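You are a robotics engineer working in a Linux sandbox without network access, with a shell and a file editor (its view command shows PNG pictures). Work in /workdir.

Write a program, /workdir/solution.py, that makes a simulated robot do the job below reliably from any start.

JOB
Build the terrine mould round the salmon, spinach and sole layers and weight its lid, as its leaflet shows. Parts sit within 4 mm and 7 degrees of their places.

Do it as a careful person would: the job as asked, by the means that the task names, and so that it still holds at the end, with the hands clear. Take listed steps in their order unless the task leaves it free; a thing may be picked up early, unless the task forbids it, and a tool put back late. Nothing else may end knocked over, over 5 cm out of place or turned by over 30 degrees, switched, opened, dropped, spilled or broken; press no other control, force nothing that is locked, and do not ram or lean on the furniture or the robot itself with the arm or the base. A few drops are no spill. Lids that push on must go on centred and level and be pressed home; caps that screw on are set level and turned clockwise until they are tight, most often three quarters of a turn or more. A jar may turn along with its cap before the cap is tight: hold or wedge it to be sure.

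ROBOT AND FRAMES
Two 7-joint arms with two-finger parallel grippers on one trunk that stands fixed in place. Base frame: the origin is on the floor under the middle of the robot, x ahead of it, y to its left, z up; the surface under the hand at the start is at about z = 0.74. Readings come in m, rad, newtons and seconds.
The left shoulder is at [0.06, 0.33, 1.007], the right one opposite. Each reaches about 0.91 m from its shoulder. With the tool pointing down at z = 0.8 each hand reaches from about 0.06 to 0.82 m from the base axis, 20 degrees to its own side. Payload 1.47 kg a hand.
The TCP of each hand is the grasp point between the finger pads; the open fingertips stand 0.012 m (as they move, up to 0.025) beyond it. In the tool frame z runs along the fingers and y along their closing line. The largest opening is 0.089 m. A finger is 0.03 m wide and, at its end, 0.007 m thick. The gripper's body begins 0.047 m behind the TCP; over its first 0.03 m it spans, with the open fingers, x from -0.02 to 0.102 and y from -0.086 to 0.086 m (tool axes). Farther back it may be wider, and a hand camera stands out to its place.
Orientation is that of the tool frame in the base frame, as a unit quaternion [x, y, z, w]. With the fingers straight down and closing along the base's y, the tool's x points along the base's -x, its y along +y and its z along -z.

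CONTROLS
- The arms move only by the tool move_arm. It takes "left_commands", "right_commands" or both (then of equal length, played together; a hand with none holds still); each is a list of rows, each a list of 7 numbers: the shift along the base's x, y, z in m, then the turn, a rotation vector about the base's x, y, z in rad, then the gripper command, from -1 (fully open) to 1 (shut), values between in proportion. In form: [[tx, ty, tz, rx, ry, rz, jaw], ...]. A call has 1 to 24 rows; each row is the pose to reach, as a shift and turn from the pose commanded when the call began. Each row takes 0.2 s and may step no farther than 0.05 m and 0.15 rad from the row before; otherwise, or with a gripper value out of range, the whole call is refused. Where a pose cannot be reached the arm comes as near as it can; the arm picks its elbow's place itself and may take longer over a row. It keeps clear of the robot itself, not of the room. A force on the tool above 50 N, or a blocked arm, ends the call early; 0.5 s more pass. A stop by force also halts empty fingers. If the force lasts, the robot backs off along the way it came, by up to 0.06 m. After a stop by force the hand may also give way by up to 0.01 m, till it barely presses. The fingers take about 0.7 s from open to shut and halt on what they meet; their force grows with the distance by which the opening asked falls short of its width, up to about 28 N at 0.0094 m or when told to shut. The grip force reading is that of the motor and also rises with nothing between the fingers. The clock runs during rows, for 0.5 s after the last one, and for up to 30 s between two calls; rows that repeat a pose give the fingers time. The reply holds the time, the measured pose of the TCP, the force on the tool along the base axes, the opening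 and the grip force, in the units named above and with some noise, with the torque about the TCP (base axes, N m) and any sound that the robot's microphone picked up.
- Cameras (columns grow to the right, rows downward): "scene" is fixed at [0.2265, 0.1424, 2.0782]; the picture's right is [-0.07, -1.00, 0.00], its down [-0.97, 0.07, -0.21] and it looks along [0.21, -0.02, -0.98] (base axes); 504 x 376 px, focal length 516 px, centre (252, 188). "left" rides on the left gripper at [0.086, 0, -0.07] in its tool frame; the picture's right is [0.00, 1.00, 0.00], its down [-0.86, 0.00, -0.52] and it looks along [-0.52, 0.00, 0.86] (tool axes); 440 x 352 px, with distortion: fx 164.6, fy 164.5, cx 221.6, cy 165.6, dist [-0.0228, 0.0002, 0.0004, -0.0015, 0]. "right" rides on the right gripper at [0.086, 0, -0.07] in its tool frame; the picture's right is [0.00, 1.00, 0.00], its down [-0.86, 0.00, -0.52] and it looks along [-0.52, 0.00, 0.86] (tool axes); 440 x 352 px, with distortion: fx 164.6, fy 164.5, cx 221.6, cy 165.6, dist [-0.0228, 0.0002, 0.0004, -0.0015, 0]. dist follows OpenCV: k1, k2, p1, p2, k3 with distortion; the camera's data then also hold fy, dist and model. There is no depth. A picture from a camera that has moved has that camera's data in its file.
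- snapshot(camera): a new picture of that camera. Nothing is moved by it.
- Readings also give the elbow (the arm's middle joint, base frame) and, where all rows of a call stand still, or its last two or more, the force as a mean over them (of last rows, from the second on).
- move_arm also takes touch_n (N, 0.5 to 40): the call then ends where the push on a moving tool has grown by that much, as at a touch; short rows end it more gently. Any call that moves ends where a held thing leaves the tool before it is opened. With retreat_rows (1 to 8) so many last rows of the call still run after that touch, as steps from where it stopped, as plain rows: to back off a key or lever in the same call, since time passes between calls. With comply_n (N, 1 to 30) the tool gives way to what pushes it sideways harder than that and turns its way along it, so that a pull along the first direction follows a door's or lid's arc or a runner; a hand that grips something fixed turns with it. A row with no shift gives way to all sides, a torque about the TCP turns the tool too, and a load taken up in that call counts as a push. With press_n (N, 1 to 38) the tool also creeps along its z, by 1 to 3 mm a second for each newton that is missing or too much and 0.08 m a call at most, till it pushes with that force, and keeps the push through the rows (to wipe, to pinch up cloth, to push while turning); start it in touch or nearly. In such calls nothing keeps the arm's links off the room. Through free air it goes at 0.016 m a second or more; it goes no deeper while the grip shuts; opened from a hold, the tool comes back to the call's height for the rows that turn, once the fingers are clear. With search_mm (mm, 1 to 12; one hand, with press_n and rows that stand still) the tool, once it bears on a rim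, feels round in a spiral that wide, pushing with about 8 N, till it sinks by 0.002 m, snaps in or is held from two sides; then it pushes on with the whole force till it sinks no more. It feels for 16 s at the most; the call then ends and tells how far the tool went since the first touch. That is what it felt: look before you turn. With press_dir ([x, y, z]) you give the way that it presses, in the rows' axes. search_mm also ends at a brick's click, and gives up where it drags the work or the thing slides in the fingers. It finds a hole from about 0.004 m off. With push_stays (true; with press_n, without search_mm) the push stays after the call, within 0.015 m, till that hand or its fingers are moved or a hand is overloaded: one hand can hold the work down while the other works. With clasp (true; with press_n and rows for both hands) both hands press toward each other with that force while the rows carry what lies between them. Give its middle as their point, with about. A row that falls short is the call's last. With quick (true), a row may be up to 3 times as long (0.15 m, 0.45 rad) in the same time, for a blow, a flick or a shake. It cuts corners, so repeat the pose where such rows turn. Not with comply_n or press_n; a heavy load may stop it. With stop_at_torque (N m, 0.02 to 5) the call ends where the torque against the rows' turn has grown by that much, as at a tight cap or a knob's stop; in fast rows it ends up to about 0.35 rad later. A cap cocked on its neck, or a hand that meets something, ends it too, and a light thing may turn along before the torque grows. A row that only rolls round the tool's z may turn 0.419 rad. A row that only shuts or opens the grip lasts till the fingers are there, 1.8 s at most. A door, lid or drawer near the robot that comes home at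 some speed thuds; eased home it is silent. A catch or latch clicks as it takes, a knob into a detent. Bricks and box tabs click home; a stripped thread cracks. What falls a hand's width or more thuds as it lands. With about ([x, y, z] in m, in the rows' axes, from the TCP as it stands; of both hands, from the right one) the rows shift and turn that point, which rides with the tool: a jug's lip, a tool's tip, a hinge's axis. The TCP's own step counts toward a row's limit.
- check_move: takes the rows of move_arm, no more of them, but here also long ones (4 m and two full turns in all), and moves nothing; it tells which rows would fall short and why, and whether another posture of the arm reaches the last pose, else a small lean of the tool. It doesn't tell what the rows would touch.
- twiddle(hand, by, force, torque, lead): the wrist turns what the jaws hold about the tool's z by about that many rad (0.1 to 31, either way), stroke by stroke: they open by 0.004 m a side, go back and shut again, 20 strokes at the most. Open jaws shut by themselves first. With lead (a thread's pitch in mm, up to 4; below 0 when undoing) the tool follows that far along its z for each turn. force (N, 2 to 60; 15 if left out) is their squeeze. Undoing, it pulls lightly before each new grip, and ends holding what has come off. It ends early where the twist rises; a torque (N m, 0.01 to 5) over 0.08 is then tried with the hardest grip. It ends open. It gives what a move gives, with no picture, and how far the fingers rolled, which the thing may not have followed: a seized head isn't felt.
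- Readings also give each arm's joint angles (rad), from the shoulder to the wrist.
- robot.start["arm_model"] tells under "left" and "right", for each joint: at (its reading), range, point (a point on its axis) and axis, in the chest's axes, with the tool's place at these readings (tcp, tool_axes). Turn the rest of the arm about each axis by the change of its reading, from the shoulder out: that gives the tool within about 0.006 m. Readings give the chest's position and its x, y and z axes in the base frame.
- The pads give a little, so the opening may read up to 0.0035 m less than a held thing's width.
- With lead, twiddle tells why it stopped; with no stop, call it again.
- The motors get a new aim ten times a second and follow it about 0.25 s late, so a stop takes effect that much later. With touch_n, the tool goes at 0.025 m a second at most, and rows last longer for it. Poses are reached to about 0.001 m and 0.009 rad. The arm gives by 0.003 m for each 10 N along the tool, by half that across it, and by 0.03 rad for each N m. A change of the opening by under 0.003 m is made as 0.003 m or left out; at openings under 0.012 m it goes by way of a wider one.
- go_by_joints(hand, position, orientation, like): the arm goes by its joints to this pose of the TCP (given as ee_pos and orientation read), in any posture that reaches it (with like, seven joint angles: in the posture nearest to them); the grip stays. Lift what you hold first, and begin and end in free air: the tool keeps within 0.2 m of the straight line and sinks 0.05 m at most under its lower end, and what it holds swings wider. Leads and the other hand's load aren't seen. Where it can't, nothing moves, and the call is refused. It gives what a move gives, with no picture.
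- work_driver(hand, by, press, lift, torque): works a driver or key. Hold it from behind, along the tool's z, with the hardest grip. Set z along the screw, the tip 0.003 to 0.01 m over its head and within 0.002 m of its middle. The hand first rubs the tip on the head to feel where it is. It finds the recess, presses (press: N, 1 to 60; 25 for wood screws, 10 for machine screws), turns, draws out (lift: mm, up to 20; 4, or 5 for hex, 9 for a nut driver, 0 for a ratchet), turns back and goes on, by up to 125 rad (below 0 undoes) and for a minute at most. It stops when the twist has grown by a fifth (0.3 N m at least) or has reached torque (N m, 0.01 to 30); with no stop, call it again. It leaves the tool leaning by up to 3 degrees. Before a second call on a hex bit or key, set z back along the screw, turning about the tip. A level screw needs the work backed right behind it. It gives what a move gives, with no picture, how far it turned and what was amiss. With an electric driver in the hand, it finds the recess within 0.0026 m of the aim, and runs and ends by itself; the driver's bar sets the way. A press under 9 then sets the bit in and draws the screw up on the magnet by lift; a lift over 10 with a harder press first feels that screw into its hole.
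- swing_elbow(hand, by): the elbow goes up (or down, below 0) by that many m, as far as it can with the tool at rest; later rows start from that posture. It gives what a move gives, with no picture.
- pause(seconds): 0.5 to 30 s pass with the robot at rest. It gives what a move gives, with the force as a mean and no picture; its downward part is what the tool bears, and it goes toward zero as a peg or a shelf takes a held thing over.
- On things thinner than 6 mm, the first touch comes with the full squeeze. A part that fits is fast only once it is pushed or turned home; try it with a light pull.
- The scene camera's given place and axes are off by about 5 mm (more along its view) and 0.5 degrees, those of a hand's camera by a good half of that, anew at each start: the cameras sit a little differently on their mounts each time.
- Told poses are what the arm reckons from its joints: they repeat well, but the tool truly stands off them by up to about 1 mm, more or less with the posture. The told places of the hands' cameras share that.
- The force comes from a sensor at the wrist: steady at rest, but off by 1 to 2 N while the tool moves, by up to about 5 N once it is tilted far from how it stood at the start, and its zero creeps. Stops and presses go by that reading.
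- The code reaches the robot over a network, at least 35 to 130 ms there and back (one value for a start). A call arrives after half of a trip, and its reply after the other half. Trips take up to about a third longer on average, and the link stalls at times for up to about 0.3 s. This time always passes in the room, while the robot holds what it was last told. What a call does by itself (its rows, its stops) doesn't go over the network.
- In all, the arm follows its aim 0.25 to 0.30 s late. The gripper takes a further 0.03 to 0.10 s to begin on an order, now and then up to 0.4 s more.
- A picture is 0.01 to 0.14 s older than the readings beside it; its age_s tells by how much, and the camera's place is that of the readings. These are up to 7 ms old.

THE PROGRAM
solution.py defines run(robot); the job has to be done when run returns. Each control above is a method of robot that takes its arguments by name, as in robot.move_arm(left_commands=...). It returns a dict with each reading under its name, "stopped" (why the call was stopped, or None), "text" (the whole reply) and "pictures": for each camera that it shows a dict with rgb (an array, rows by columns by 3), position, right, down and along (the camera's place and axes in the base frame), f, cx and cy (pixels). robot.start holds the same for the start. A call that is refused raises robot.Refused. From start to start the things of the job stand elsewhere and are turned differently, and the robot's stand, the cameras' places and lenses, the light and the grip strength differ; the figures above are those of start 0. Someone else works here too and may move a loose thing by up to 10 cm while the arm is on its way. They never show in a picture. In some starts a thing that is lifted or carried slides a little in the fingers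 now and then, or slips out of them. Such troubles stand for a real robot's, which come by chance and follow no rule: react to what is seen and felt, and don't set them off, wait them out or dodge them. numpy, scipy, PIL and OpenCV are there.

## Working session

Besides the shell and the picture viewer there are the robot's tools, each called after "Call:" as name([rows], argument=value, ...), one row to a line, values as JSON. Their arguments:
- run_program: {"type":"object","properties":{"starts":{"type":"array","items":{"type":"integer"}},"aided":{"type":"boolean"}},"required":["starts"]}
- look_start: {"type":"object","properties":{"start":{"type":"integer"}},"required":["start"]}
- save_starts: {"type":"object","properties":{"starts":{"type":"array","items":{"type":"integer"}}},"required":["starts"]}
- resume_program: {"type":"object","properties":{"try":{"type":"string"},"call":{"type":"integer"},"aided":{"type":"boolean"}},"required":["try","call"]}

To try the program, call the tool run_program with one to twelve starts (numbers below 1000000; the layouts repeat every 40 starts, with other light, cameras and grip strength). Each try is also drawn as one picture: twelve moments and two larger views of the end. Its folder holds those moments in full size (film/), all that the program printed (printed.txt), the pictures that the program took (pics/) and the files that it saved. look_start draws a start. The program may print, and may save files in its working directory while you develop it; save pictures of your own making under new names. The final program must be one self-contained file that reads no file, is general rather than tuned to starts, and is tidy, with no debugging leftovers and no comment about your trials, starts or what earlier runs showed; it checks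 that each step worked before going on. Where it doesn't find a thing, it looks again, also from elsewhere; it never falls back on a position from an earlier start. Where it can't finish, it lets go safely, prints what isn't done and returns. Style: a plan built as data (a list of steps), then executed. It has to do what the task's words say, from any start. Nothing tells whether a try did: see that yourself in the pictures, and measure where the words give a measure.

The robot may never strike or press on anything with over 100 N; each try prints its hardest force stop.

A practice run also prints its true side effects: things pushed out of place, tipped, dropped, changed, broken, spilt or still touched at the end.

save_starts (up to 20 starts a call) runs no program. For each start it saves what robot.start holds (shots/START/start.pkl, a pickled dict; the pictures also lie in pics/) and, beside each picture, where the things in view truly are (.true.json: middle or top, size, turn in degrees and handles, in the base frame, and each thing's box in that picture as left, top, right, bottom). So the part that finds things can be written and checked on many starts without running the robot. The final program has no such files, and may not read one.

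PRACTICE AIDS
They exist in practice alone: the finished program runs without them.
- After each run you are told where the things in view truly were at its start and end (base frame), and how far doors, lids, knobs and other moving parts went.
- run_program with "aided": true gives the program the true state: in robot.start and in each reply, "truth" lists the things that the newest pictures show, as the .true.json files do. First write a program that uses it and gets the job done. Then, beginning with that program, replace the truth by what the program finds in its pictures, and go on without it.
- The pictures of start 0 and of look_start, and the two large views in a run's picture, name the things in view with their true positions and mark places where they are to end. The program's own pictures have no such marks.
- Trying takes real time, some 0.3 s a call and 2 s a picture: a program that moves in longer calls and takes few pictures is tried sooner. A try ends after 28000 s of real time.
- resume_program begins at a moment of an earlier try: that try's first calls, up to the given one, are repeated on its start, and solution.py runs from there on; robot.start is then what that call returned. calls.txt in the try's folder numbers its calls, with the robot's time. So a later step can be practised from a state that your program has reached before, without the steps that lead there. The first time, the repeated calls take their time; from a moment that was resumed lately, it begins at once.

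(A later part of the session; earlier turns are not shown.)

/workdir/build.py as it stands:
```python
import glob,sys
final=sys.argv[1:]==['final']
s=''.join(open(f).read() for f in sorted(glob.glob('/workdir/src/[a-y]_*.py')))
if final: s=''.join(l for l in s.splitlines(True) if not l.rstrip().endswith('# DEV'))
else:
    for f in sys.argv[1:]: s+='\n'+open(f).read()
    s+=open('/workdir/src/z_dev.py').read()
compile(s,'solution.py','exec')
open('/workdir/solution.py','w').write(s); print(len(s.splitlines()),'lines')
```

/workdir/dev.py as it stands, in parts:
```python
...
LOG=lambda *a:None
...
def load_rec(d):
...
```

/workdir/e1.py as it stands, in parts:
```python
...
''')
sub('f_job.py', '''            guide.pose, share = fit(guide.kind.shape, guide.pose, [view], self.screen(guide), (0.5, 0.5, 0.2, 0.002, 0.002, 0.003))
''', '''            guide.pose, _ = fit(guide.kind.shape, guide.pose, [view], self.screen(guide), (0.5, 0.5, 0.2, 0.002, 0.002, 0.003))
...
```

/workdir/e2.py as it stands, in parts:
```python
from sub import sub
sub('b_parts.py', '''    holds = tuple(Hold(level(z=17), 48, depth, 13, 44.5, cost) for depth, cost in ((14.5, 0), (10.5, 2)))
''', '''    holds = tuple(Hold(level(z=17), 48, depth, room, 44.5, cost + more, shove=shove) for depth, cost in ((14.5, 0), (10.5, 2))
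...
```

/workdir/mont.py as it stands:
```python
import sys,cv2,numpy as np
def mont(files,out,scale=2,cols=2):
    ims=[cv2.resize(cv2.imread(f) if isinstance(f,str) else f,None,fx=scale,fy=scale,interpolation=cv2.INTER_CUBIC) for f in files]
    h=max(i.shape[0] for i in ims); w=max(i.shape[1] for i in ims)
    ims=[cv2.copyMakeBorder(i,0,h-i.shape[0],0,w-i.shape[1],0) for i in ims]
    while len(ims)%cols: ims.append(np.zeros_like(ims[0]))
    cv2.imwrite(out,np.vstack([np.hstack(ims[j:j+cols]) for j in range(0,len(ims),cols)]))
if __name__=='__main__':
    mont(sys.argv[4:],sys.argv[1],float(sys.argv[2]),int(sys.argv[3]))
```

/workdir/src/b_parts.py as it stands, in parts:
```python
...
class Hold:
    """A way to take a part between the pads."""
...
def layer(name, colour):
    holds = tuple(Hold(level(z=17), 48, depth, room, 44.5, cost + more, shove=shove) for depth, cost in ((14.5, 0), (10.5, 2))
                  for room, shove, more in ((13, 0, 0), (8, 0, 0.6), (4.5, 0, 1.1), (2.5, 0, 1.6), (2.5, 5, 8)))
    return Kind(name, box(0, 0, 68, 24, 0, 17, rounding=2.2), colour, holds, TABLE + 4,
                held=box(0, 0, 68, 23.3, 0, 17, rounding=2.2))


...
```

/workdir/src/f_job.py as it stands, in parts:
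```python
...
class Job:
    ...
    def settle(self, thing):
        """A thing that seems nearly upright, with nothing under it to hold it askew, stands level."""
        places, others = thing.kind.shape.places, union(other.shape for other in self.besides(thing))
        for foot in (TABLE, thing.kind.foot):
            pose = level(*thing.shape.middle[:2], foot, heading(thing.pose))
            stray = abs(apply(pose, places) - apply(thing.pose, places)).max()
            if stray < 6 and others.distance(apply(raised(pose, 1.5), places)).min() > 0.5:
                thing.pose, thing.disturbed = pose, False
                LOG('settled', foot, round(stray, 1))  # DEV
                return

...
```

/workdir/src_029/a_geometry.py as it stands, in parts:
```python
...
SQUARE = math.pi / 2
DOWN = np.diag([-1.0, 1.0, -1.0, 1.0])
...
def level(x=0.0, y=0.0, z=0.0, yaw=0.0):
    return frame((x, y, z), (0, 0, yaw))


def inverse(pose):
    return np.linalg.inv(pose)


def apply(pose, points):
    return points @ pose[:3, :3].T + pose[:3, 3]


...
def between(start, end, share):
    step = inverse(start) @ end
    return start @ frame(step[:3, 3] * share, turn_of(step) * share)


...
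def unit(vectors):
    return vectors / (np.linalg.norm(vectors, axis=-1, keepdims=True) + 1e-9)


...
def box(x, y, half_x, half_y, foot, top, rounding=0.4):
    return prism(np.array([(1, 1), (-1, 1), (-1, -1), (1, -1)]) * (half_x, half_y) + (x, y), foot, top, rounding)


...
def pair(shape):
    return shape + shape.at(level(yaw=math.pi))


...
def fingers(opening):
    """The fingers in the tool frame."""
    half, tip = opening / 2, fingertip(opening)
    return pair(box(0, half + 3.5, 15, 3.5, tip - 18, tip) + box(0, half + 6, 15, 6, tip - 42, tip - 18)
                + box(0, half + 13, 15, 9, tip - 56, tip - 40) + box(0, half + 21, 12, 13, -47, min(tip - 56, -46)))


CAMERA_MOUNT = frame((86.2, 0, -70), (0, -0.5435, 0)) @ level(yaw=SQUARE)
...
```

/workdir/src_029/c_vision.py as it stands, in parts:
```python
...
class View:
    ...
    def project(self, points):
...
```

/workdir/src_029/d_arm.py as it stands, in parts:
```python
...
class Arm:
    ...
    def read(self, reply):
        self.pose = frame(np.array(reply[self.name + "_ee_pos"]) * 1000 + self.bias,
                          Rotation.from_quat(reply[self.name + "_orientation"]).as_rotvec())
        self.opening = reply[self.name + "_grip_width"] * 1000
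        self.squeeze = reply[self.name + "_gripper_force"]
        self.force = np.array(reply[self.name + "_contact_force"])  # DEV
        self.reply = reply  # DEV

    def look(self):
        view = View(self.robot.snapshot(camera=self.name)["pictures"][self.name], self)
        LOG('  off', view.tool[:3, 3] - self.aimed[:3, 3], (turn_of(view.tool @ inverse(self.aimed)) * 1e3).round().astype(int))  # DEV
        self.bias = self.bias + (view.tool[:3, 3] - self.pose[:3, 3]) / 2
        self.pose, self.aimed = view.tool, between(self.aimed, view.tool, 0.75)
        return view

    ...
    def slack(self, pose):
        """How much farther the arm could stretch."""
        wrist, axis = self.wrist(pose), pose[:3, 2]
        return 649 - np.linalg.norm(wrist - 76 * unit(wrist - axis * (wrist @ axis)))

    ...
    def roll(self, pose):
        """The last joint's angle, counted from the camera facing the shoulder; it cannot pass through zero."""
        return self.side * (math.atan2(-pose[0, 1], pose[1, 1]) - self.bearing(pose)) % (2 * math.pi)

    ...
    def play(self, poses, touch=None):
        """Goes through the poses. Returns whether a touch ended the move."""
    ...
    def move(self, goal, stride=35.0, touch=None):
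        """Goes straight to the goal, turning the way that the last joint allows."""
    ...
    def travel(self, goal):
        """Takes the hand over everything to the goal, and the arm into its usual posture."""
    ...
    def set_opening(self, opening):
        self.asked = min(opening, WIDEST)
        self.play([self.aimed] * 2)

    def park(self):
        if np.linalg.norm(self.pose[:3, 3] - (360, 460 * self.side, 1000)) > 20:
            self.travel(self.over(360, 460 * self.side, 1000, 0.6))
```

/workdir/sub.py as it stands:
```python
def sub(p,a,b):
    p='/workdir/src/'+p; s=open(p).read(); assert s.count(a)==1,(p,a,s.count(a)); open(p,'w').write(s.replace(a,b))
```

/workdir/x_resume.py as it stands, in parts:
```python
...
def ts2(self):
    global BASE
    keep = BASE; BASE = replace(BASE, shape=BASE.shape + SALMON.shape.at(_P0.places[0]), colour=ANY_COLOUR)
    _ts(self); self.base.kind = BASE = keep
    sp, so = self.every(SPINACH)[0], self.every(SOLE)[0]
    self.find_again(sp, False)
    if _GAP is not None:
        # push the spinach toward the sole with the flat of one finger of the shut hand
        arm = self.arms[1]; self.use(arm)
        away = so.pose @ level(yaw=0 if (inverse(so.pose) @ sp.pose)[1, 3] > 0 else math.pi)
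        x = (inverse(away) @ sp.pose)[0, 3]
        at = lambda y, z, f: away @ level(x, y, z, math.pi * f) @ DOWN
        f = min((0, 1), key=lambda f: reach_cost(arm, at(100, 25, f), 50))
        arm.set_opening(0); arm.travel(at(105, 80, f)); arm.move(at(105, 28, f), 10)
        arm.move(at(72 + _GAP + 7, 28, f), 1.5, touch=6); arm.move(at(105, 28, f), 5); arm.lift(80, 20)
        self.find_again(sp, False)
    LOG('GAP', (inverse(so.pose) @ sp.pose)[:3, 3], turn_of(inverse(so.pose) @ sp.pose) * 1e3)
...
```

```bash
cd /workdir; cat > x_profile.py <<'EOF'
def run(robot):
    job = Job(robot)
    L, R = job.arms
    L.park()
    R.travel(level(470, -60, 960, -SQUARE) @ DOWN if 0.4 < R.roll(level(470, -60, 960, -SQUARE) @ DOWN) < 5.9 and False else level(470, -60, 960, SQUARE) @ DOWN)
    LOG('R', R.pose, R.roll(R.pose))
    # left camera looking along -y at the fingertips
    for dist, dx in ((150, 0), (130, 28), (130, -28)):
        for op in (50.5,):
            R.set_opening(op)
            tip = R.pose[:3, 3] + (dx, 0, -15)
            cam = np.eye(4)
            along = np.array([0, -1.0, 0]); down = np.array([0, 0, -1.0])
            along = unit(np.array([0, -1.0, -0.55])); down = unit(np.cross(along, np.cross(down, along)))
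            # picture down towards the hand's own fingers: the camera rides above the fingers
            cam[:3, 2] = along; cam[:3, 1] = down; cam[:3, 0] = np.cross(down, along)
            cam[:3, 3] = tip + (0, dist, 0)
            tool = cam @ inverse(CAMERA_MOUNT)
            LOG('tool', tool, L.slack(tool), L.roll(tool))
            L.travel(tool) if dx == 0 else L.move(tool)
            L.look(); LOG('RPOSE', repr(R.pose.tolist()), R.opening)
EOF
python3 - <<'EOF'
exec(open('/workdir/dev.py').read())
along = unit(np.array([0, -1.0, -0.55])); down = np.array([0,0,-1.]); down = unit(np.cross(along, np.cross(down, along)))
cam=np.eye(4); cam[:3, 2] = along; cam[:3, 1] = down; cam[:3, 0] = np.cross(down, along); cam[:3,3]=(470,70,945)
print(cam@inverse(CAMERA_MOUNT))
for s in (1,-1): print((level(470,-60,960,s*SQUARE)@DOWN))
EOF
```

```text
[[ -0.    -1.    -0.   470.  ]
 [  0.04   0.    -1.    -3.45]
 [  1.    -0.     0.04 861.72]
 [  0.     0.     0.     1.  ]]
[[ -0.  -1.   0. 470.]
 [ -1.   0.   0. -60.]
 [  0.   0.  -1. 960.]
 [  0.   0.   0.   1.]]
[[ -0.   1.   0. 470.]
 [  1.   0.   0. -60.]
 [  0.   0.  -1. 960.]
 [  0.   0.   0.   1.]]
```

```bash
cd /workdir; cat > x_profile.py <<'EOF'
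def run(robot):
    job = Job(robot)
    L, R = job.arms
    L.park()
    R.travel(level(470, -100, 1030, SQUARE) @ DOWN)
    R.set_opening(50.5)
    for k, (dist, dx) in enumerate(((130, 0), (100, 28), (100, -28))):
        tip = R.pose[:3, 3] + (dx, 0, -15)
        cam = np.eye(4); down = np.array([0, 0, -1.0])
        along = unit(np.array([0, -1.0, -0.55])); down = unit(np.cross(along, np.cross(down, along)))
        cam[:3, 2] = along; cam[:3, 1] = down; cam[:3, 0] = np.cross(down, along)
        cam[:3, 3] = tip + (0, dist, 0)
        tool = cam @ inverse(CAMERA_MOUNT)
        if k == 0:
            L.read(robot.go_by_joints(hand='left', position=((tool[:3, 3] + (0, 120, 0)) / 1000).tolist(), orientation=Rotation.from_matrix(tool[:3, :3]).as_quat().tolist())); L.aimed = L.pose
        L.play([between(L.aimed, tool, s) for s in np.arange(1, 9) / 8] + [tool])
        L.look(); LOG('RPOSE', repr(R.pose.tolist()), R.opening)
EOF
python3 build.py x_profile.py
```

```text
1344 lines
```

Call:
run_program(starts=[230])

```text
start 230: the program ran to its end; ended at 19 s after 10 calls; force stops 0; side effects: none; picture: runs/036_start230/film.png
truly, at the start (base frame, m): mould base middle [0.655, -0.019, 0.749], turned -86.0 degrees; long wall middle [0.61, 0.261, 0.785], turned -84.0 degrees; end wall middle [0.558, 0.301, 0.785], turned -84.0 degrees; wall clamp middle [0.466, 0.29, 0.749], turned -152.0 degrees; long wall middle [0.658, 0.266, 0.785], turned -84.0 degrees; end wall middle [0.567, 0.211, 0.785], turned -84.0 degrees; wall clamp middle [0.746, 0.14, 0.757], turned -53.0 degrees; salmon layer middle [0.566, -0.278, 0.752], turned -92.0 degrees; spinach layer middle [0.644, -0.281, 0.752], turned -92.0 degrees; sole layer middle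 [0.488, -0.275, 0.752], turned -92.0 degrees; press lid middle [0.473, -0.05, 0.759], turned -65.0 degrees; press weight middle [0.755, -0.102, 0.755], turned 0.0 degrees; press weight middle [0.551, 0.069, 0.755], turned -150.0 degrees; fillet tray middle [0.566, -0.278, 0.744], turned -92.0 degrees; draining rack middle [0.586, 0.259, 0.75], turned -84.0 degrees; wire rack middle [0.506, 0.49, 0.755], turned -90.0 degrees
truly, at the end (base frame, m): mould base middle [0.655, -0.019, 0.749], turned -86.0 degrees; long wall middle [0.61, 0.261, 0.785], turned -84.0 degrees; end wall middle [0.558, 0.301, 0.785], turned -84.0 degrees; wall clamp middle [0.466, 0.29, 0.749], turned -152.0 degrees; long wall middle [0.658, 0.266, 0.785], turned -84.0 degrees; end wall middle [0.567, 0.211, 0.785], turned -84.0 degrees; wall clamp middle [0.746, 0.14, 0.757], turned -53.0 degrees; salmon layer middle [0.566, -0.278, 0.752], turned -92.0 degrees; spinach layer middle [0.644, -0.281, 0.752], turned -92.0 degrees; sole layer middle [0.488, -0.275, 0.752], turned -92.0 degrees; press lid middle [0.473, -0.05, 0.759], turned -65.0 degrees; press weight middle [0.755, -0.102, 0.755], turned 0.0 degrees; press weight middle [0.551, 0.069, 0.755], turned -150.0 degrees; fillet tray middle [0.566, -0.278, 0.744], turned -92.0 degrees; draining rack middle [0.586, 0.259, 0.75], turned -84.0 degrees
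```

```bash
cd /workdir; cp src_029/* /tmp/ 2>/dev/null; cat runs/036*/log.txt | cut -c1-200; cat > q11.py <<'EOF'
exec(open('/workdir/dev.py').read())
import re
V,fs=load_rec('036_start230')
ps=[eval(l[6:l.rindex(']')+1]) for l in open('runs/036_start230/log.txt') if l.startswith('RPOSE')]
ims=[]
for i,p in enumerate(ps):
    v=V[i]; p=np.array(p)
    # rectify on the near side plane of the fingers (tool x=-15)
    ys,zs=np.meshgrid(np.arange(-70,70,.125),np.arange(-50,35,.125))
    P=apply(p,np.dstack([np.full_like(ys,-15),ys,zs]))
    im=np.clip(cv2.remap(v.image,*np.moveaxis(v.project(P).astype('f4'),-1,0),cv2.INTER_CUBIC)*1.5,0,255).astype(np.uint8)[...,::-1].copy()
    for _,_,c in fingers(50.5).solids:
        a,b=c.min(0),c.max(0)
        cv2.rectangle(im,(int((a[1]+70)*8),int((a[2]+50)*8)),(int((b[1]+70)*8),int((b[2]+50)*8)),(0,0,255),1)
    ims.append(im)
cv2.imwrite('v/prof.png',np.vstack(ims[1:]))
cv2.imwrite('v/prof0.png',cv2.resize(V[0].image[...,::-1],None,fx=2,fy=2))
EOF
python3 q11.py
```

```text
  joints l [ 360.  460. 1000.] err [-0.4  0.7 -0.2] q [-0.2 -0.5 -0.1  2.4 -0.1  1.2 -2.5] t 1.8 
  joints r [ 470. -100. 1030.] err [ 0.2  0.5 -0.2] q [ 0.8 -0.  -0.3  1.9 -0.   1.3  2.1] t 7.6 
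  move r 2 [ 470.2  -99.5 1029.8] err [ 0.  -0.1  0.1] [0 0 0] F [-0.5  0.  -0.1] w 50.8/0.1 t 9.0 
  move l 9 [470.2 -43.  931.6] err [ 0.5 -0.1 -0. ] [-5  2  0] F [ 0.  -0.5  0.3] w 88.7/0.0 t 13.9 
  off [1.1 0.5 0.1] [-4  2  2]
  look 0 fit# 0
RPOSE [[-4.001192355321887e-06, -0.9999959988076446, 0.002828842995212801, 470.2], [-0.9999959988076446, -4.001192355321887e-06, -0.0028288429952123464, -99.6], [0.0028288429952123464, -0.002828842995
  move l 9 [498.2 -73.  931.6] err [-0.1 -0.2 -0.1] [1 8 0] F [-0.5 -0.2  0.3] w 88.7/0.0 t 16.4 
  off [ 0.5 -0.  -0.4] [2 6 1]
  look 1 fit# 0
RPOSE [[-4.001192355321887e-06, -0.9999959988076446, 0.002828842995212801, 470.2], [-0.9999959988076446, -4.001192355321887e-06, -0.0028288429952123464, -99.6], [0.0028288429952123464, -0.002828842995
  move l 9 [442.2 -73.  931.6] err [-0.5  0.4 -0.2] [ 2 -5  1] F [ 0.1 -0.6 -0.1] w 88.7/0.0 t 18.8 
  off [-0.3  0.3 -0.1] [ 2 -5  2]
  look 2 fit# 0
RPOSE [[-4.001192355321887e-06, -0.9999959988076446, 0.002828842995212801, 470.2], [-0.9999959988076446, -4.001192355321887e-06, -0.0028288429952123464, -99.6], [0.0028288429952123464, -0.002828842995
cpu 0 rss 96[ WARN:0@1.093] global loadsave.cpp:1063 imwrite_ Unsupported depth image for selected encoder is fallbacked to CV_8U.
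```

View /workdir/v/prof.png

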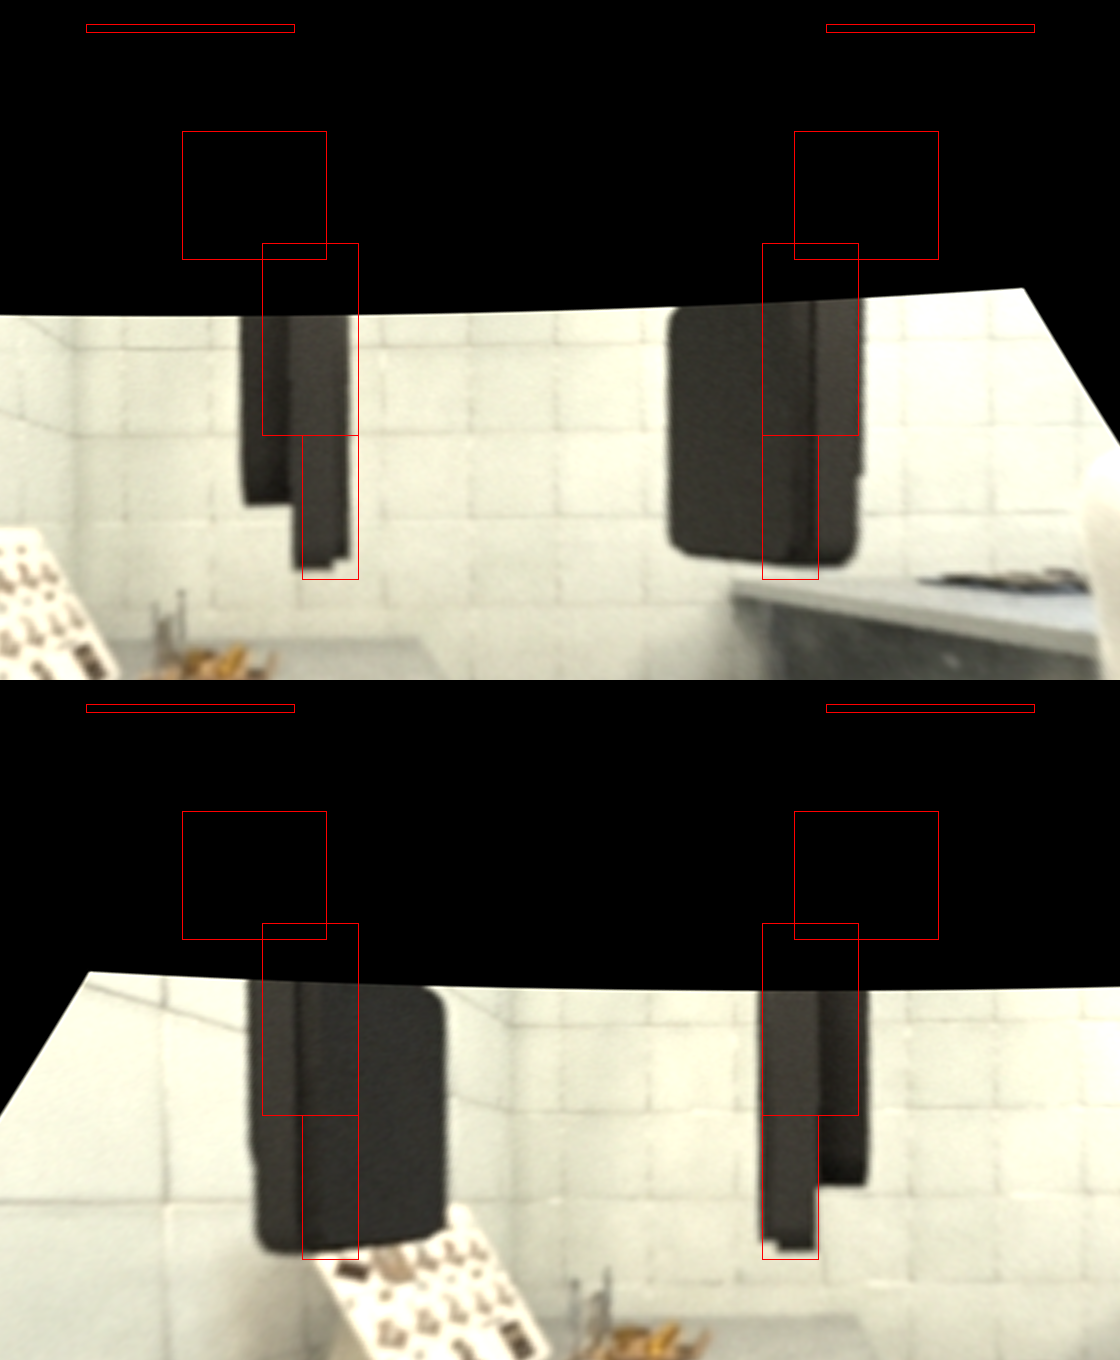

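```bash
cd /workdir; cat t5.py; cat t10.py | head -50; cat t12.py | head -40
```

```text
from dev import *
import tab
class R: pass
def mk(i):
    r=R(); r.start=pickle.load(open(f'shots/{i}/start.pkl','rb')); return [Arm(r,'left'),Arm(r,'right')]
def layout(i):
    T=load7(i)[2] if i in L7 else tab.things(i)
    out=[]
    for t in T:
        if t['name'] in KN:
            p=true_pose(t)
            if t['tilt']>50: p=level(*p[:2,3],746,np.radians(-152+90))@frame(turn=(math.pi/2,0,0))@level(z=-17)
            if t['tilt']==6: p=raised(p,4)
            out.append(Thing(KN[t['name']],p))
    return out
def desc(g):
    return f"{g.arm.name[0]}{np.degrees(np.arcsin((inverse(g.hold.face)@g.tool)[2,0])):.0f}"+('E' if g.hold.width in (52,78) else '')+(f"o{g.hold.face[0,3]:.0f}" if g.hold.face[0,3] else '')+(f"L{g.hold.lean}" if g.hold.lean else '')+(f"({g.cost:.0f})" if g.cost>5 else '')
def one(i):
    arms=mk(i); things=layout(i); base=[t for t in things if t.kind is BASE][0]; t0=time.time(); line=f'{i:2d} '
    for st in PLAN:
        ts=[t for t in things if t.kind is st.kind]
        if len(ts)<len(st.places): line+='? |'; continue
        res=[]
        for perm in itertools.permutations(st.places):
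            gs=[choose_grips(arms,t,[o for o in things if o is not t],base.pose@p,max(st.entries,default=0)+14) for t,p in zip(ts,perm)]
            res.append((sum(effort(g) for g in gs),gs,perm))
        _,gs,perm=min(res,key=lambda r:r[0])
        for t,g,p in zip(ts,gs,perm):
            line+=('>'.join(map(desc,g)) or 'NONE')+' '
            t.pose=base.pose@p
        line+='|'
    return line.replace('-0 ','0 ')+' %.0f'%(time.time()-t0)
if __name__=='__main__':
    from multiprocessing import Pool
    for l in Pool(2).imap(one,list(map(int,sys.argv[1:])) or range(40)): print(l,flush=True)
# planner on things moved by 5..10 cm to a free place
import t5,sys
from t5 import *
def one(a):
    i,seed=a; rng=np.random.default_rng(seed*100+i)
    arms=mk(i); things=layout(i); base=[t for t in things if t.kind is BASE][0]; out=[]
    tray=[t for t in things if t.kind is TRAY]
    for st in PLAN:
        ts=[t for t in things if t.kind is st.kind]
        if len(ts)<len(st.places): continue
        free=list(st.places)
        for t in ts:
            others=[o for o in things if o is not t]
            keep=t.pose
            for k in range(3 if st.kind not in (LONG_WALL,END_WALL) else 0):
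                for _ in range(300):
                    d,a=rng.uniform(50,100),rng.uniform(0,2*np.pi)
                    p=level(keep[0,3]+d*np.cos(a),keep[1,3]+d*np.sin(a),keep[2,3] if st.kind in LAYERS else TABLE,heading(keep)+rng.uniform(-1,1)*(0.12 if st.kind in LAYERS else 0.3))
                    pts=apply(p,t.kind.shape.places)
                    if st.kind in LAYERS and (not tray or (abs(apply(inverse(tray[0].pose),pts)[:,:2])>(85,120)).any()): continue
                    obst=union(o.shape for o in others if not (st.kind in LAYERS and o.kind is TRAY))
                    if min(obst.distance(pts).min(),t.kind.shape.at(p).distance(obst.places).min())<3: continue
                    t.pose=p
                    gs=[choose_grips(arms,t,others,base.pose@pl,max(st.entries,default=0)+14) for pl in free]
                    g=min(gs,key=effort)
                    out.append((i,st.kind.name,p[:2,3].round(),round(np.degrees(heading(p))),'>'.join(desc(x)+f' room{x.hold.room} sh{x.hold.shove} d{x.hold.depth}' for x in g) or 'NONE'))
                    break
                else: break
            t.pose=base.pose@free.pop(0)
    return out
if __name__=='__main__':
    from multiprocessing import Pool
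    import collections
    n=collections.Counter()
    for l in Pool(2).imap(one,[(i,s) for s in range(int(sys.argv[1])) for i in range(40)]):
        for r in l:
            n[r[1]]+=1
            if 'NONE' in r[4] or '>' in r[4] or 'layer' in r[1] and 'room13' not in r[4] and 'room8' not in r[4]: print(*r,flush=True)
    print(n)
from dev import *
V,fits=load_rec('033_start230')
ims=[]
for k in (77,112,147,217,252,287):
    f=fits[k]; sh,vs,oth=fit_parts(V,f)
    p=f['result'][0]; m=apply(p,sh.middle)
    flat=level(547.6,-288.3,744,heading(p))
    a,s1=fit(sh,flat,vs[:1],oth,(4,4,.4,.003,.003,.06)); b,s2=fit(sh,a,vs,oth,(.6,.6,.4,.003,.003,.009))
    print(k,'loose',m,turn_of(level(yaw=-heading(p))@p)*1e3,round(f['result'][1],2),'| flat',apply(b,sh.middle),round(np.degrees(heading(b)),1),turn_of(level(yaw=-heading(b))@b)*1e3,round(s2,2))
    if k in(77,147):
        for v in vs:
            im=overlay(v,[sh.at(b)],k=3,mask=False); c=(v.project(m)*3).astype(int); im=cv2.copyMakeBorder(im,300,300,300,300,0); ims.append(im[c[1]+50:c[1]+550,c[0]-50:c[0]+650])
cv2.imwrite('v/a.png',np.vstack([np.hstack(ims[:2]),np.hstack(ims[2:])]))
```

```bash
cd /workdir; export OMP_NUM_THREADS=1; time python3 t5.py > /tmp/plan_before.txt 2>&1
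python3 - <<'EOF'
from sub import sub
sub('a_geometry.py', """    return pair(box(0, half + 3.5, 15, 3.5, tip - 18, tip) + box(0, half + 6, 15, 6, tip - 42, tip - 18)
""", """    return pair(box(0, half + 3.5, 15, 3.5, tip - 42, tip) + box(0, half + 10.3, 8, 3.3, tip - 42, tip - 9)
""")
sub('b_parts.py', """    holds = tuple(Hold(level(z=17), 48, depth, room, 44.5, cost + more, shove=shove) for depth, cost in ((14.5, 0), (10.5, 2))
                  for room, shove, more in ((13, 0, 0), (8, 0, 0.6), (4.5, 0, 1.1), (2.5, 0, 1.6), (2.5, 5, 8)))
""", """    holds = tuple(Hold(level(z=17), 48, depth, room, 44.5, cost + more, shove=shove)
                  for depth, cost in ((14.5, 0), (10.5, 2), (7.5, 4))
                  for room, shove, more in ((13, 0, 0), (8, 0, 0.6), (4.5, 0, 1.2), (2.5, 0, 2), (2.5, 3, 8)))
""")
EOF
time python3 t5.py > /tmp/plan_after.txt 2>&1; diff <(sed 's/ [0-9]*$//' /tmp/plan_before.txt) <(sed 's/ [0-9]*$//' /tmp/plan_after.txt)
```

```text
Still running in the background as job /tmp/bash_jobs.1000/d421df0f6d12 (pid 26113).
real	9m6.149s
user	17m26.029s
sys	0m0.882s
```

```bash
cat /tmp/bash_jobs.1000/d421df0f6d12/std*; echo; cat /tmp/plan_after.txt | head -8
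```

```text
real	9m6.149s
user	17m26.029s
sys	0m0.882s

real	7m42.863s
user	15m13.548s
sys	0m1.007s

 0 l0 |r-5 |l0 |l0 l0 |l0 l0 |l0 l15 |l0 |l5 l15 | 44
 1 r-5 |r0(5) |r0 |r0 r-5 |r0 r0 |r0 l0 |r0 |l-5 r10 | 23
 2 r0 |r0 |r0 |r10 r15 |r20E(9) r0 |l-25 r15E(8) |r15 |r-15 r-5 | 17
 3 l0 |r0 |l0 |l0 l0 |l0 l0 |l-5 l0 |l0 |l10 r5 | 28
 4 r0 |r0 |r0 |r25 l-10 |l-5 r5 |r0 r0 |l25 |r-15 r0 | 24
 5 r0 |r-5 |r0 |l0 l0 |l0 l0 |l0 l0 |l0 |r20 r-5 | 32
 6 r0 |r0 |r0 |l0 l0 |l0 l0 |l0 r0 |l0 |l0 r0 | 19
 7 r0 |r0 |r0 |r10 l10 |l5 r0 |r0 r0 |r0 |r15 r15 | 26
```

```bash
cd /workdir; sed -i 's/^_GAP = .*/_GAP = None/' x_resume.py; python3 build.py x_resume.py
```

```text
1356 lines
```

Call:
resume_program(try="030_start230", call=83)

```text
start 230: the program ran to its end; ended at 426 s after 127 calls; force stops 0; side effects: none; picture: runs/037_start230/film.png
truly, at the start (base frame, m): mould base middle [0.655, -0.019, 0.749], turned -86.0 degrees; long wall middle [0.61, 0.261, 0.785], turned -84.0 degrees; end wall middle [0.558, 0.301, 0.785], turned -84.0 degrees; wall clamp middle [0.466, 0.29, 0.749], turned -152.0 degrees; long wall middle [0.658, 0.266, 0.785], turned -84.0 degrees; end wall middle [0.567, 0.211, 0.785], turned -84.0 degrees; wall clamp middle [0.746, 0.14, 0.757], turned -53.0 degrees; salmon layer middle [0.566, -0.278, 0.752], turned -92.0 degrees; spinach layer middle [0.644, -0.281, 0.752], turned -92.0 degrees; sole layer middle [0.488, -0.275, 0.752], turned -92.0 degrees; press lid middle [0.473, -0.05, 0.759], turned -65.0 degrees; press weight middle [0.755, -0.102, 0.755], turned 0.0 degrees; press weight middle [0.551, 0.069, 0.755], turned -150.0 degrees; fillet tray middle [0.566, -0.278, 0.744], turned -92.0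 degrees; draining rack middle [0.586, 0.259, 0.75], turned -84.0 degrees; wire rack middle [0.506, 0.49, 0.755], turned -90.0 degrees
truly, at the end (base frame, m): mould base middle [0.655, -0.019, 0.749], turned -86.0 degrees; long wall middle [0.61, 0.261, 0.785], turned -84.0 degrees; end wall middle [0.558, 0.301, 0.785], turned -84.0 degrees; wall clamp middle [0.466, 0.29, 0.749], turned -152.0 degrees; long wall middle [0.658, 0.266, 0.785], turned -84.0 degrees; end wall middle [0.567, 0.211, 0.785], turned -84.0 degrees; wall clamp middle [0.746, 0.14, 0.757], turned -53.0 degrees; salmon layer middle [0.654, -0.018, 0.766], turned -86.0 degrees; spinach layer middle [0.655, -0.02, 0.783], turned -86.0 degrees; sole layer middle [0.488, -0.275, 0.752], turned -92.0 degrees; press lid middle [0.473, -0.05, 0.759], turned -65.0 degrees; press weight middle [0.755, -0.102, 0.755], turned 0.0 degrees; press weight middle [0.551, 0.069, 0.755], turned -150.0 degrees; wire rack middle [0.506, 0.49, 0.755], turned -90.0 degrees; wood chip cup middle [0.474, 0.637, 0.75], turned -90.0 degrees; spirit burner middle [0.556, 0.637, 0.758], turned -90.0 degrees
The mould is built.
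```

```bash
cd /workdir; grep -E "CHOOSE|TOUCH|TROUBLE|^sight|GAP|settled|^slip|INSPECT|^load" runs/037*/log.txt | cut -c1-200
```

```text
GAP [-10.9 -58.4   1. ] [ 123.   -35.6 -102.7]
CHOOSE spinach layer [ 546.6 -287.3  745. ] [ 0.  0. 35.] right cost 6.9 tilt 10 depth 14.5 room 4.5 0 lean 0.0 at [ 0.  0. 17.]
sight spinach layer [ 545.  -290.1  744.3] [-1.7 -2.8 -0.8] [16.4 -3.2  2.8] 0.59
sight spinach layer [ 545.1 -290.   743.6] [ 0.1  0.1 -0.7] [6.5 5.1 0.1] 0.64
slip [-0.   1.3 -1.2] [7.3 3.9 5.1] w 47.1/7.5
load spinach layer 0.0 0.54/0.50
load spinach layer 0.5 0.53/0.40
  move r 10 [655.6 -21.8 799.8] err [0.  0.2 4.8] [-2  4  2] F [-0.3  0.1 -0.2] w 46.8/6.7 t 331.1 stopped in row 4 (right hand): TOUCH; the 
INSPECT spinach layer 0.81 [-2.7  0.4  0.3  2.1]  0.0 1.20/1.04
CHOOSE spinach layer [655.  -21.8 774.3] [ 0.  0. 35.] left cost 0.0 tilt 0 depth 14.5 room 13 0 lean 0.0 at [ 0.  0. 17.]
sight spinach layer [655.5 -22.2 773.8] [ 0.5 -0.4 -0.5] [-3.4 -0.1  0.1] 0.96
sight spinach layer [655.4 -22.4 773.9] [-0.1 -0.2  0.1] [ 7.8  4.2 -0.1] 0.92
slip [ 0.7  0.  -0. ] [-2.6 -1.2  2.6] w 46.5/4.7
load spinach layer -0.5 0.66/0.44
load spinach layer -0.5 0.77/0.41
  move l 10 [655.  -19.5 797.2] err [ 0.2 -0.4  2.5] [-2  6 -2] F [-0.8  0.4  0.1] w 46.5/4.4 t 378.4 stopped in row 8 (left hand): TOUCH; the c
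INSPECT spinach layer 0.74 [-1.9 -0.2 -0.2  7.6]  0.0 1.22/0.81
CHOOSE spinach layer [655.5 -20.3 774.8] [ 0.  0. 35.] left cost 0.0 tilt 0 depth 14.5 room 13 0 lean 0.0 at [ 0.  0. 17.]
sight spinach layer [655.7 -21.2 775.4] [ 0.1 -0.9  0.6] [15.2 -1.2  1.6] 0.92
sight spinach layer [655.5 -21.  775.4] [-0.1  0.2 -0. ] [-10.    4.   -0.2] 0.95
slip [ 0.4  0.1 -0.3] [-0.8  4.3  0.1] w 46.5/4.8
load spinach layer 0.5 0.72/0.58
load spinach layer -0.5 0.66/0.57
  move l 10 [655.  -19.6 797.5] err [ 0.8 -0.5  3.6] [-2  5  3] F [-0.7  0.1 -0.2] w 46.5/5.1 t 411.1 stopped in row 7 (left hand): TOUCH; the c
INSPECT spinach layer 0.74 [-0.8 -0.4  0.4  6.2]  0.0 1.47/0.96
```

```bash
cd /workdir; python3 - <<'EOF'
from sub import sub
sub('f_job.py', "if stray < 6 and", "if stray < 10 and")
EOF
python3 build.py x_resume.py
```

```text
1356 lines
```

Call:
resume_program(try="030_start230", call=83)

```text
start 230: the program ran to its end; ended at 337 s after 69 calls; force stops 0; side effects: none; picture: runs/038_start230/film.png
truly, at the start (base frame, m): mould base middle [0.655, -0.019, 0.749], turned -86.0 degrees; long wall middle [0.61, 0.261, 0.785], turned -84.0 degrees; end wall middle [0.558, 0.301, 0.785], turned -84.0 degrees; wall clamp middle [0.466, 0.29, 0.749], turned -152.0 degrees; long wall middle [0.658, 0.266, 0.785], turned -84.0 degrees; end wall middle [0.567, 0.211, 0.785], turned -84.0 degrees; wall clamp middle [0.746, 0.14, 0.757], turned -53.0 degrees; salmon layer middle [0.566, -0.278, 0.752], turned -92.0 degrees; spinach layer middle [0.644, -0.281, 0.752], turned -92.0 degrees; sole layer middle [0.488, -0.275, 0.752], turned -92.0 degrees; press lid middle [0.473, -0.05, 0.759], turned -65.0 degrees; press weight middle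 [0.755, -0.102, 0.755], turned 0.0 degrees; press weight middle [0.551, 0.069, 0.755], turned -150.0 degrees; fillet tray middle [0.566, -0.278, 0.744], turned -92.0 degrees; draining rack middle [0.586, 0.259, 0.75], turned -84.0 degrees; wire rack middle [0.506, 0.49, 0.755], turned -90.0 degrees
truly, at the end (base frame, m): mould base middle [0.655, -0.019, 0.749], turned -86.0 degrees; long wall middle [0.61, 0.261, 0.785], turned -84.0 degrees; end wall middle [0.558, 0.301, 0.785], turned -84.0 degrees; wall clamp middle [0.466, 0.29, 0.749], turned -152.0 degrees; long wall middle [0.658, 0.266, 0.785], turned -84.0 degrees; end wall middle [0.567, 0.211, 0.785], turned -84.0 degrees; wall clamp middle [0.746, 0.14, 0.757], turned -53.0 degrees; salmon layer middle [0.654, -0.018, 0.766], turned -86.0 degrees; spinach layer middle [0.655, -0.017, 0.783], turned -86.0 degrees; sole layer middle [0.488, -0.275, 0.752], turned -92.0 degrees; press lid middle [0.473, -0.05, 0.759], turned -65.0 degrees; press weight middle [0.755, -0.102, 0.755], turned 0.0 degrees; press weight middle [0.551, 0.069, 0.755], turned -150.0 degrees; wire rack middle [0.506, 0.49, 0.755], turned -90.0 degrees; wood chip cup middle [0.474, 0.637, 0.75], turned -90.0 degrees; spirit burner middle [0.556, 0.637, 0.758], turned -90.0 degrees
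The mould is built.
```

```bash
cd /workdir; grep -E "CHOOSE|TOUCH|TROUBLE|^sight|GAP|settled|^slip|INSPECT|^load" runs/038*/log.txt | cut -c1-200
```

```text
settled 744.0 2.0
GAP [-11.4 -60.   -0.2] [  -0.     1.9 -103.9]
CHOOSE spinach layer [ 547.8 -288.   744. ] [ 0.  0. 35.] right cost 7.7 tilt 20 depth 10.5 room 4.5 0 lean 0.0 at [ 0.  0. 17.]
sight spinach layer [ 546.8 -289.8  743.8] [-1.  -1.8 -0.2] [ 0.  -0.1 -1.4] 0.63
sight spinach layer [ 547.4 -290.   743.8] [ 0.6 -0.2 -0.1] [ 0.   0.2 -0. ] 0.8
slip [0.1 0.3 0.1] [ 1.8  1.2 -1.7] w 46.8/4.3
load spinach layer 2.5 0.80/0.71
load spinach layer 2.5 0.76/0.68
  move r 10 [655.9 -22.  807.1] err [0.2 0.2 0.6] [-2  3  2] F [ 0.   0.4 -0.8] w 46.5/4.3 t 321.6 stopped in row 10 (right hand): TOUCH; the
INSPECT spinach layer 0.75 [-0.5  0.2  0.8  2.5]  -1.0 1.36/0.82
```

```bash
cd /workdir; sed -i 's/^_GAP = .*/_GAP = 8.5/; s/72 + _GAP + 7,/72 + _GAP + 13.6,/' x_resume.py; python3 build.py x_resume.py
```

```text
1356 lines
```

Call:
resume_program(try="030_start230", call=83)

```text
start 230: the program ran to its end; ended at 428 s after 110 calls; force stops 0; side effects: none; picture: runs/039_start230/film.png
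truly, at the start (base frame, m): mould base middle [0.655, -0.019, 0.749], turned -86.0 degrees; long wall middle [0.61, 0.261, 0.785], turned -84.0 degrees; end wall middle [0.558, 0.301, 0.785], turned -84.0 degrees; wall clamp middle [0.466, 0.29, 0.749], turned -152.0 degrees; long wall middle [0.658, 0.266, 0.785], turned -84.0 degrees; end wall middle [0.567, 0.211, 0.785], turned -84.0 degrees; wall clamp middle [0.746, 0.14, 0.757], turned -53.0 degrees; salmon layer middle [0.566, -0.278, 0.752], turned -92.0 degrees; spinach layer middle [0.644, -0.281, 0.752], turned -92.0 degrees; sole layer middle [0.488, -0.275, 0.752], turned -92.0 degrees; press lid middle [0.473, -0.05, 0.759], turned -65.0 degrees; press weight middle [0.755, -0.102, 0.755], turned 0.0 degrees; press weight middle [0.551, 0.069, 0.755], turned -150.0 degrees; fillet tray middle [0.566, -0.278, 0.744], turned -92.0 degrees; draining rack middle [0.586, 0.259, 0.75], turned -84.0 degrees; wire rack middle [0.506, 0.49, 0.755], turned -90.0 degrees
truly, at the end (base frame, m): mould base middle [0.655, -0.019, 0.749], turned -86.0 degrees; long wall middle [0.61, 0.261, 0.785], turned -84.0 degrees; end wall middle [0.558, 0.301, 0.785], turned -84.0 degrees; wall clamp middle [0.466, 0.29, 0.749], turned -152.0 degrees; long wall middle [0.658, 0.266, 0.785], turned -84.0 degrees; end wall middle [0.567, 0.211, 0.785], turned -84.0 degrees; wall clamp middle [0.746, 0.14, 0.757], turned -53.0 degrees; salmon layer middle [0.654, -0.018, 0.766], turned -86.0 degrees; spinach layer middle [0.655, -0.019, 0.783], turned 94.0 degrees; sole layer middle [0.487, -0.275, 0.752], turned -92.0 degrees; press lid middle [0.473, -0.05, 0.759], turned -65.0 degrees; press weight middle [0.755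, -0.102, 0.755], turned 0.0 degrees; press weight middle [0.551, 0.069, 0.755], turned -150.0 degrees; wire rack middle [0.506, 0.49, 0.755], turned -90.0 degrees; wood chip cup middle [0.474, 0.637, 0.75], turned -90.0 degrees; spirit burner middle [0.556, 0.637, 0.758], turned -90.0 degrees
Once more: the hand met something beside the spinach layer
The mould is built.
```

```bash
cd /workdir; grep -E "CHOOSE|TOUCH|TROUBLE|^sight|GAP|settled|^slip|INSPECT|^load" runs/039*/log.txt | cut -c1-200
```

```text
settled 744.0 1.8
settled 744.0 2.5
GAP [-11.3 -56.8  -0. ] [  0.    1.2 -83.7]
CHOOSE spinach layer [ 545.  -287.8  744. ] [ 0.  0. 35.] right cost 14.5 tilt -5 depth 7.5 room 2.5 3 lean 0.0 at [ 0.  0. 17.]
sight spinach layer [ 543.8 -289.1  743.9] [-1.1 -1.3 -0.1] [-0.1 -0.  -5.4] 0.63
sight spinach layer [ 544.3 -289.   743.6] [ 0.4  0.1 -0.3] [-0.3 -0.   3.5] 0.75
  move r 5 [ 544.2 -289.6  780.2] err [ 0.9 -0.3  3.7] [1 2 1] F [0.4 0.  0.2] w 50.8/0.0 t 341.3 stopped in row 5 (right hand): TOUCH; the 
TROUBLE the hand met something beside the spinach layer
settled 744.0 2.1
CHOOSE spinach layer [ 544.9 -288.   744. ] [ 0.  0. 35.] right cost 14.5 tilt 10 depth 7.5 room 2.5 3 lean 0.0 at [ 0.  0. 17.]
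sight spinach layer [ 543.9 -289.2  743.8] [-1.1 -1.3 -0.2] [ 0.  -0.1 -2.7] 0.62
sight spinach layer [ 544.5 -288.9  743.3] [ 0.6  0.4 -0.6] [ 0.6 -0.1 -0.2] 0.88
slip [-0.   0.3  0.1] [-0.3 -3.2 -3.5] w 46.5/4.9
load spinach layer 0.0 0.83/0.48
load spinach layer 0.5 0.80/0.40
  move r 10 [655.6 -17.6 806.1] err [0.2 0.3 2.6] [-2  3  0] F [-0.7  0.4 -0.3] w 46.5/3.8 t 414.3 stopped in row 8 (right hand): TOUCH; the 
INSPECT spinach layer 0.83 [-0.1 -0.1  0.5  3.9]  0.0 1.48/0.78
```

```bash
cd /workdir; rm -rf src_039; cp -r src src_039; python3 build.py
```

```text
1327 lines
```

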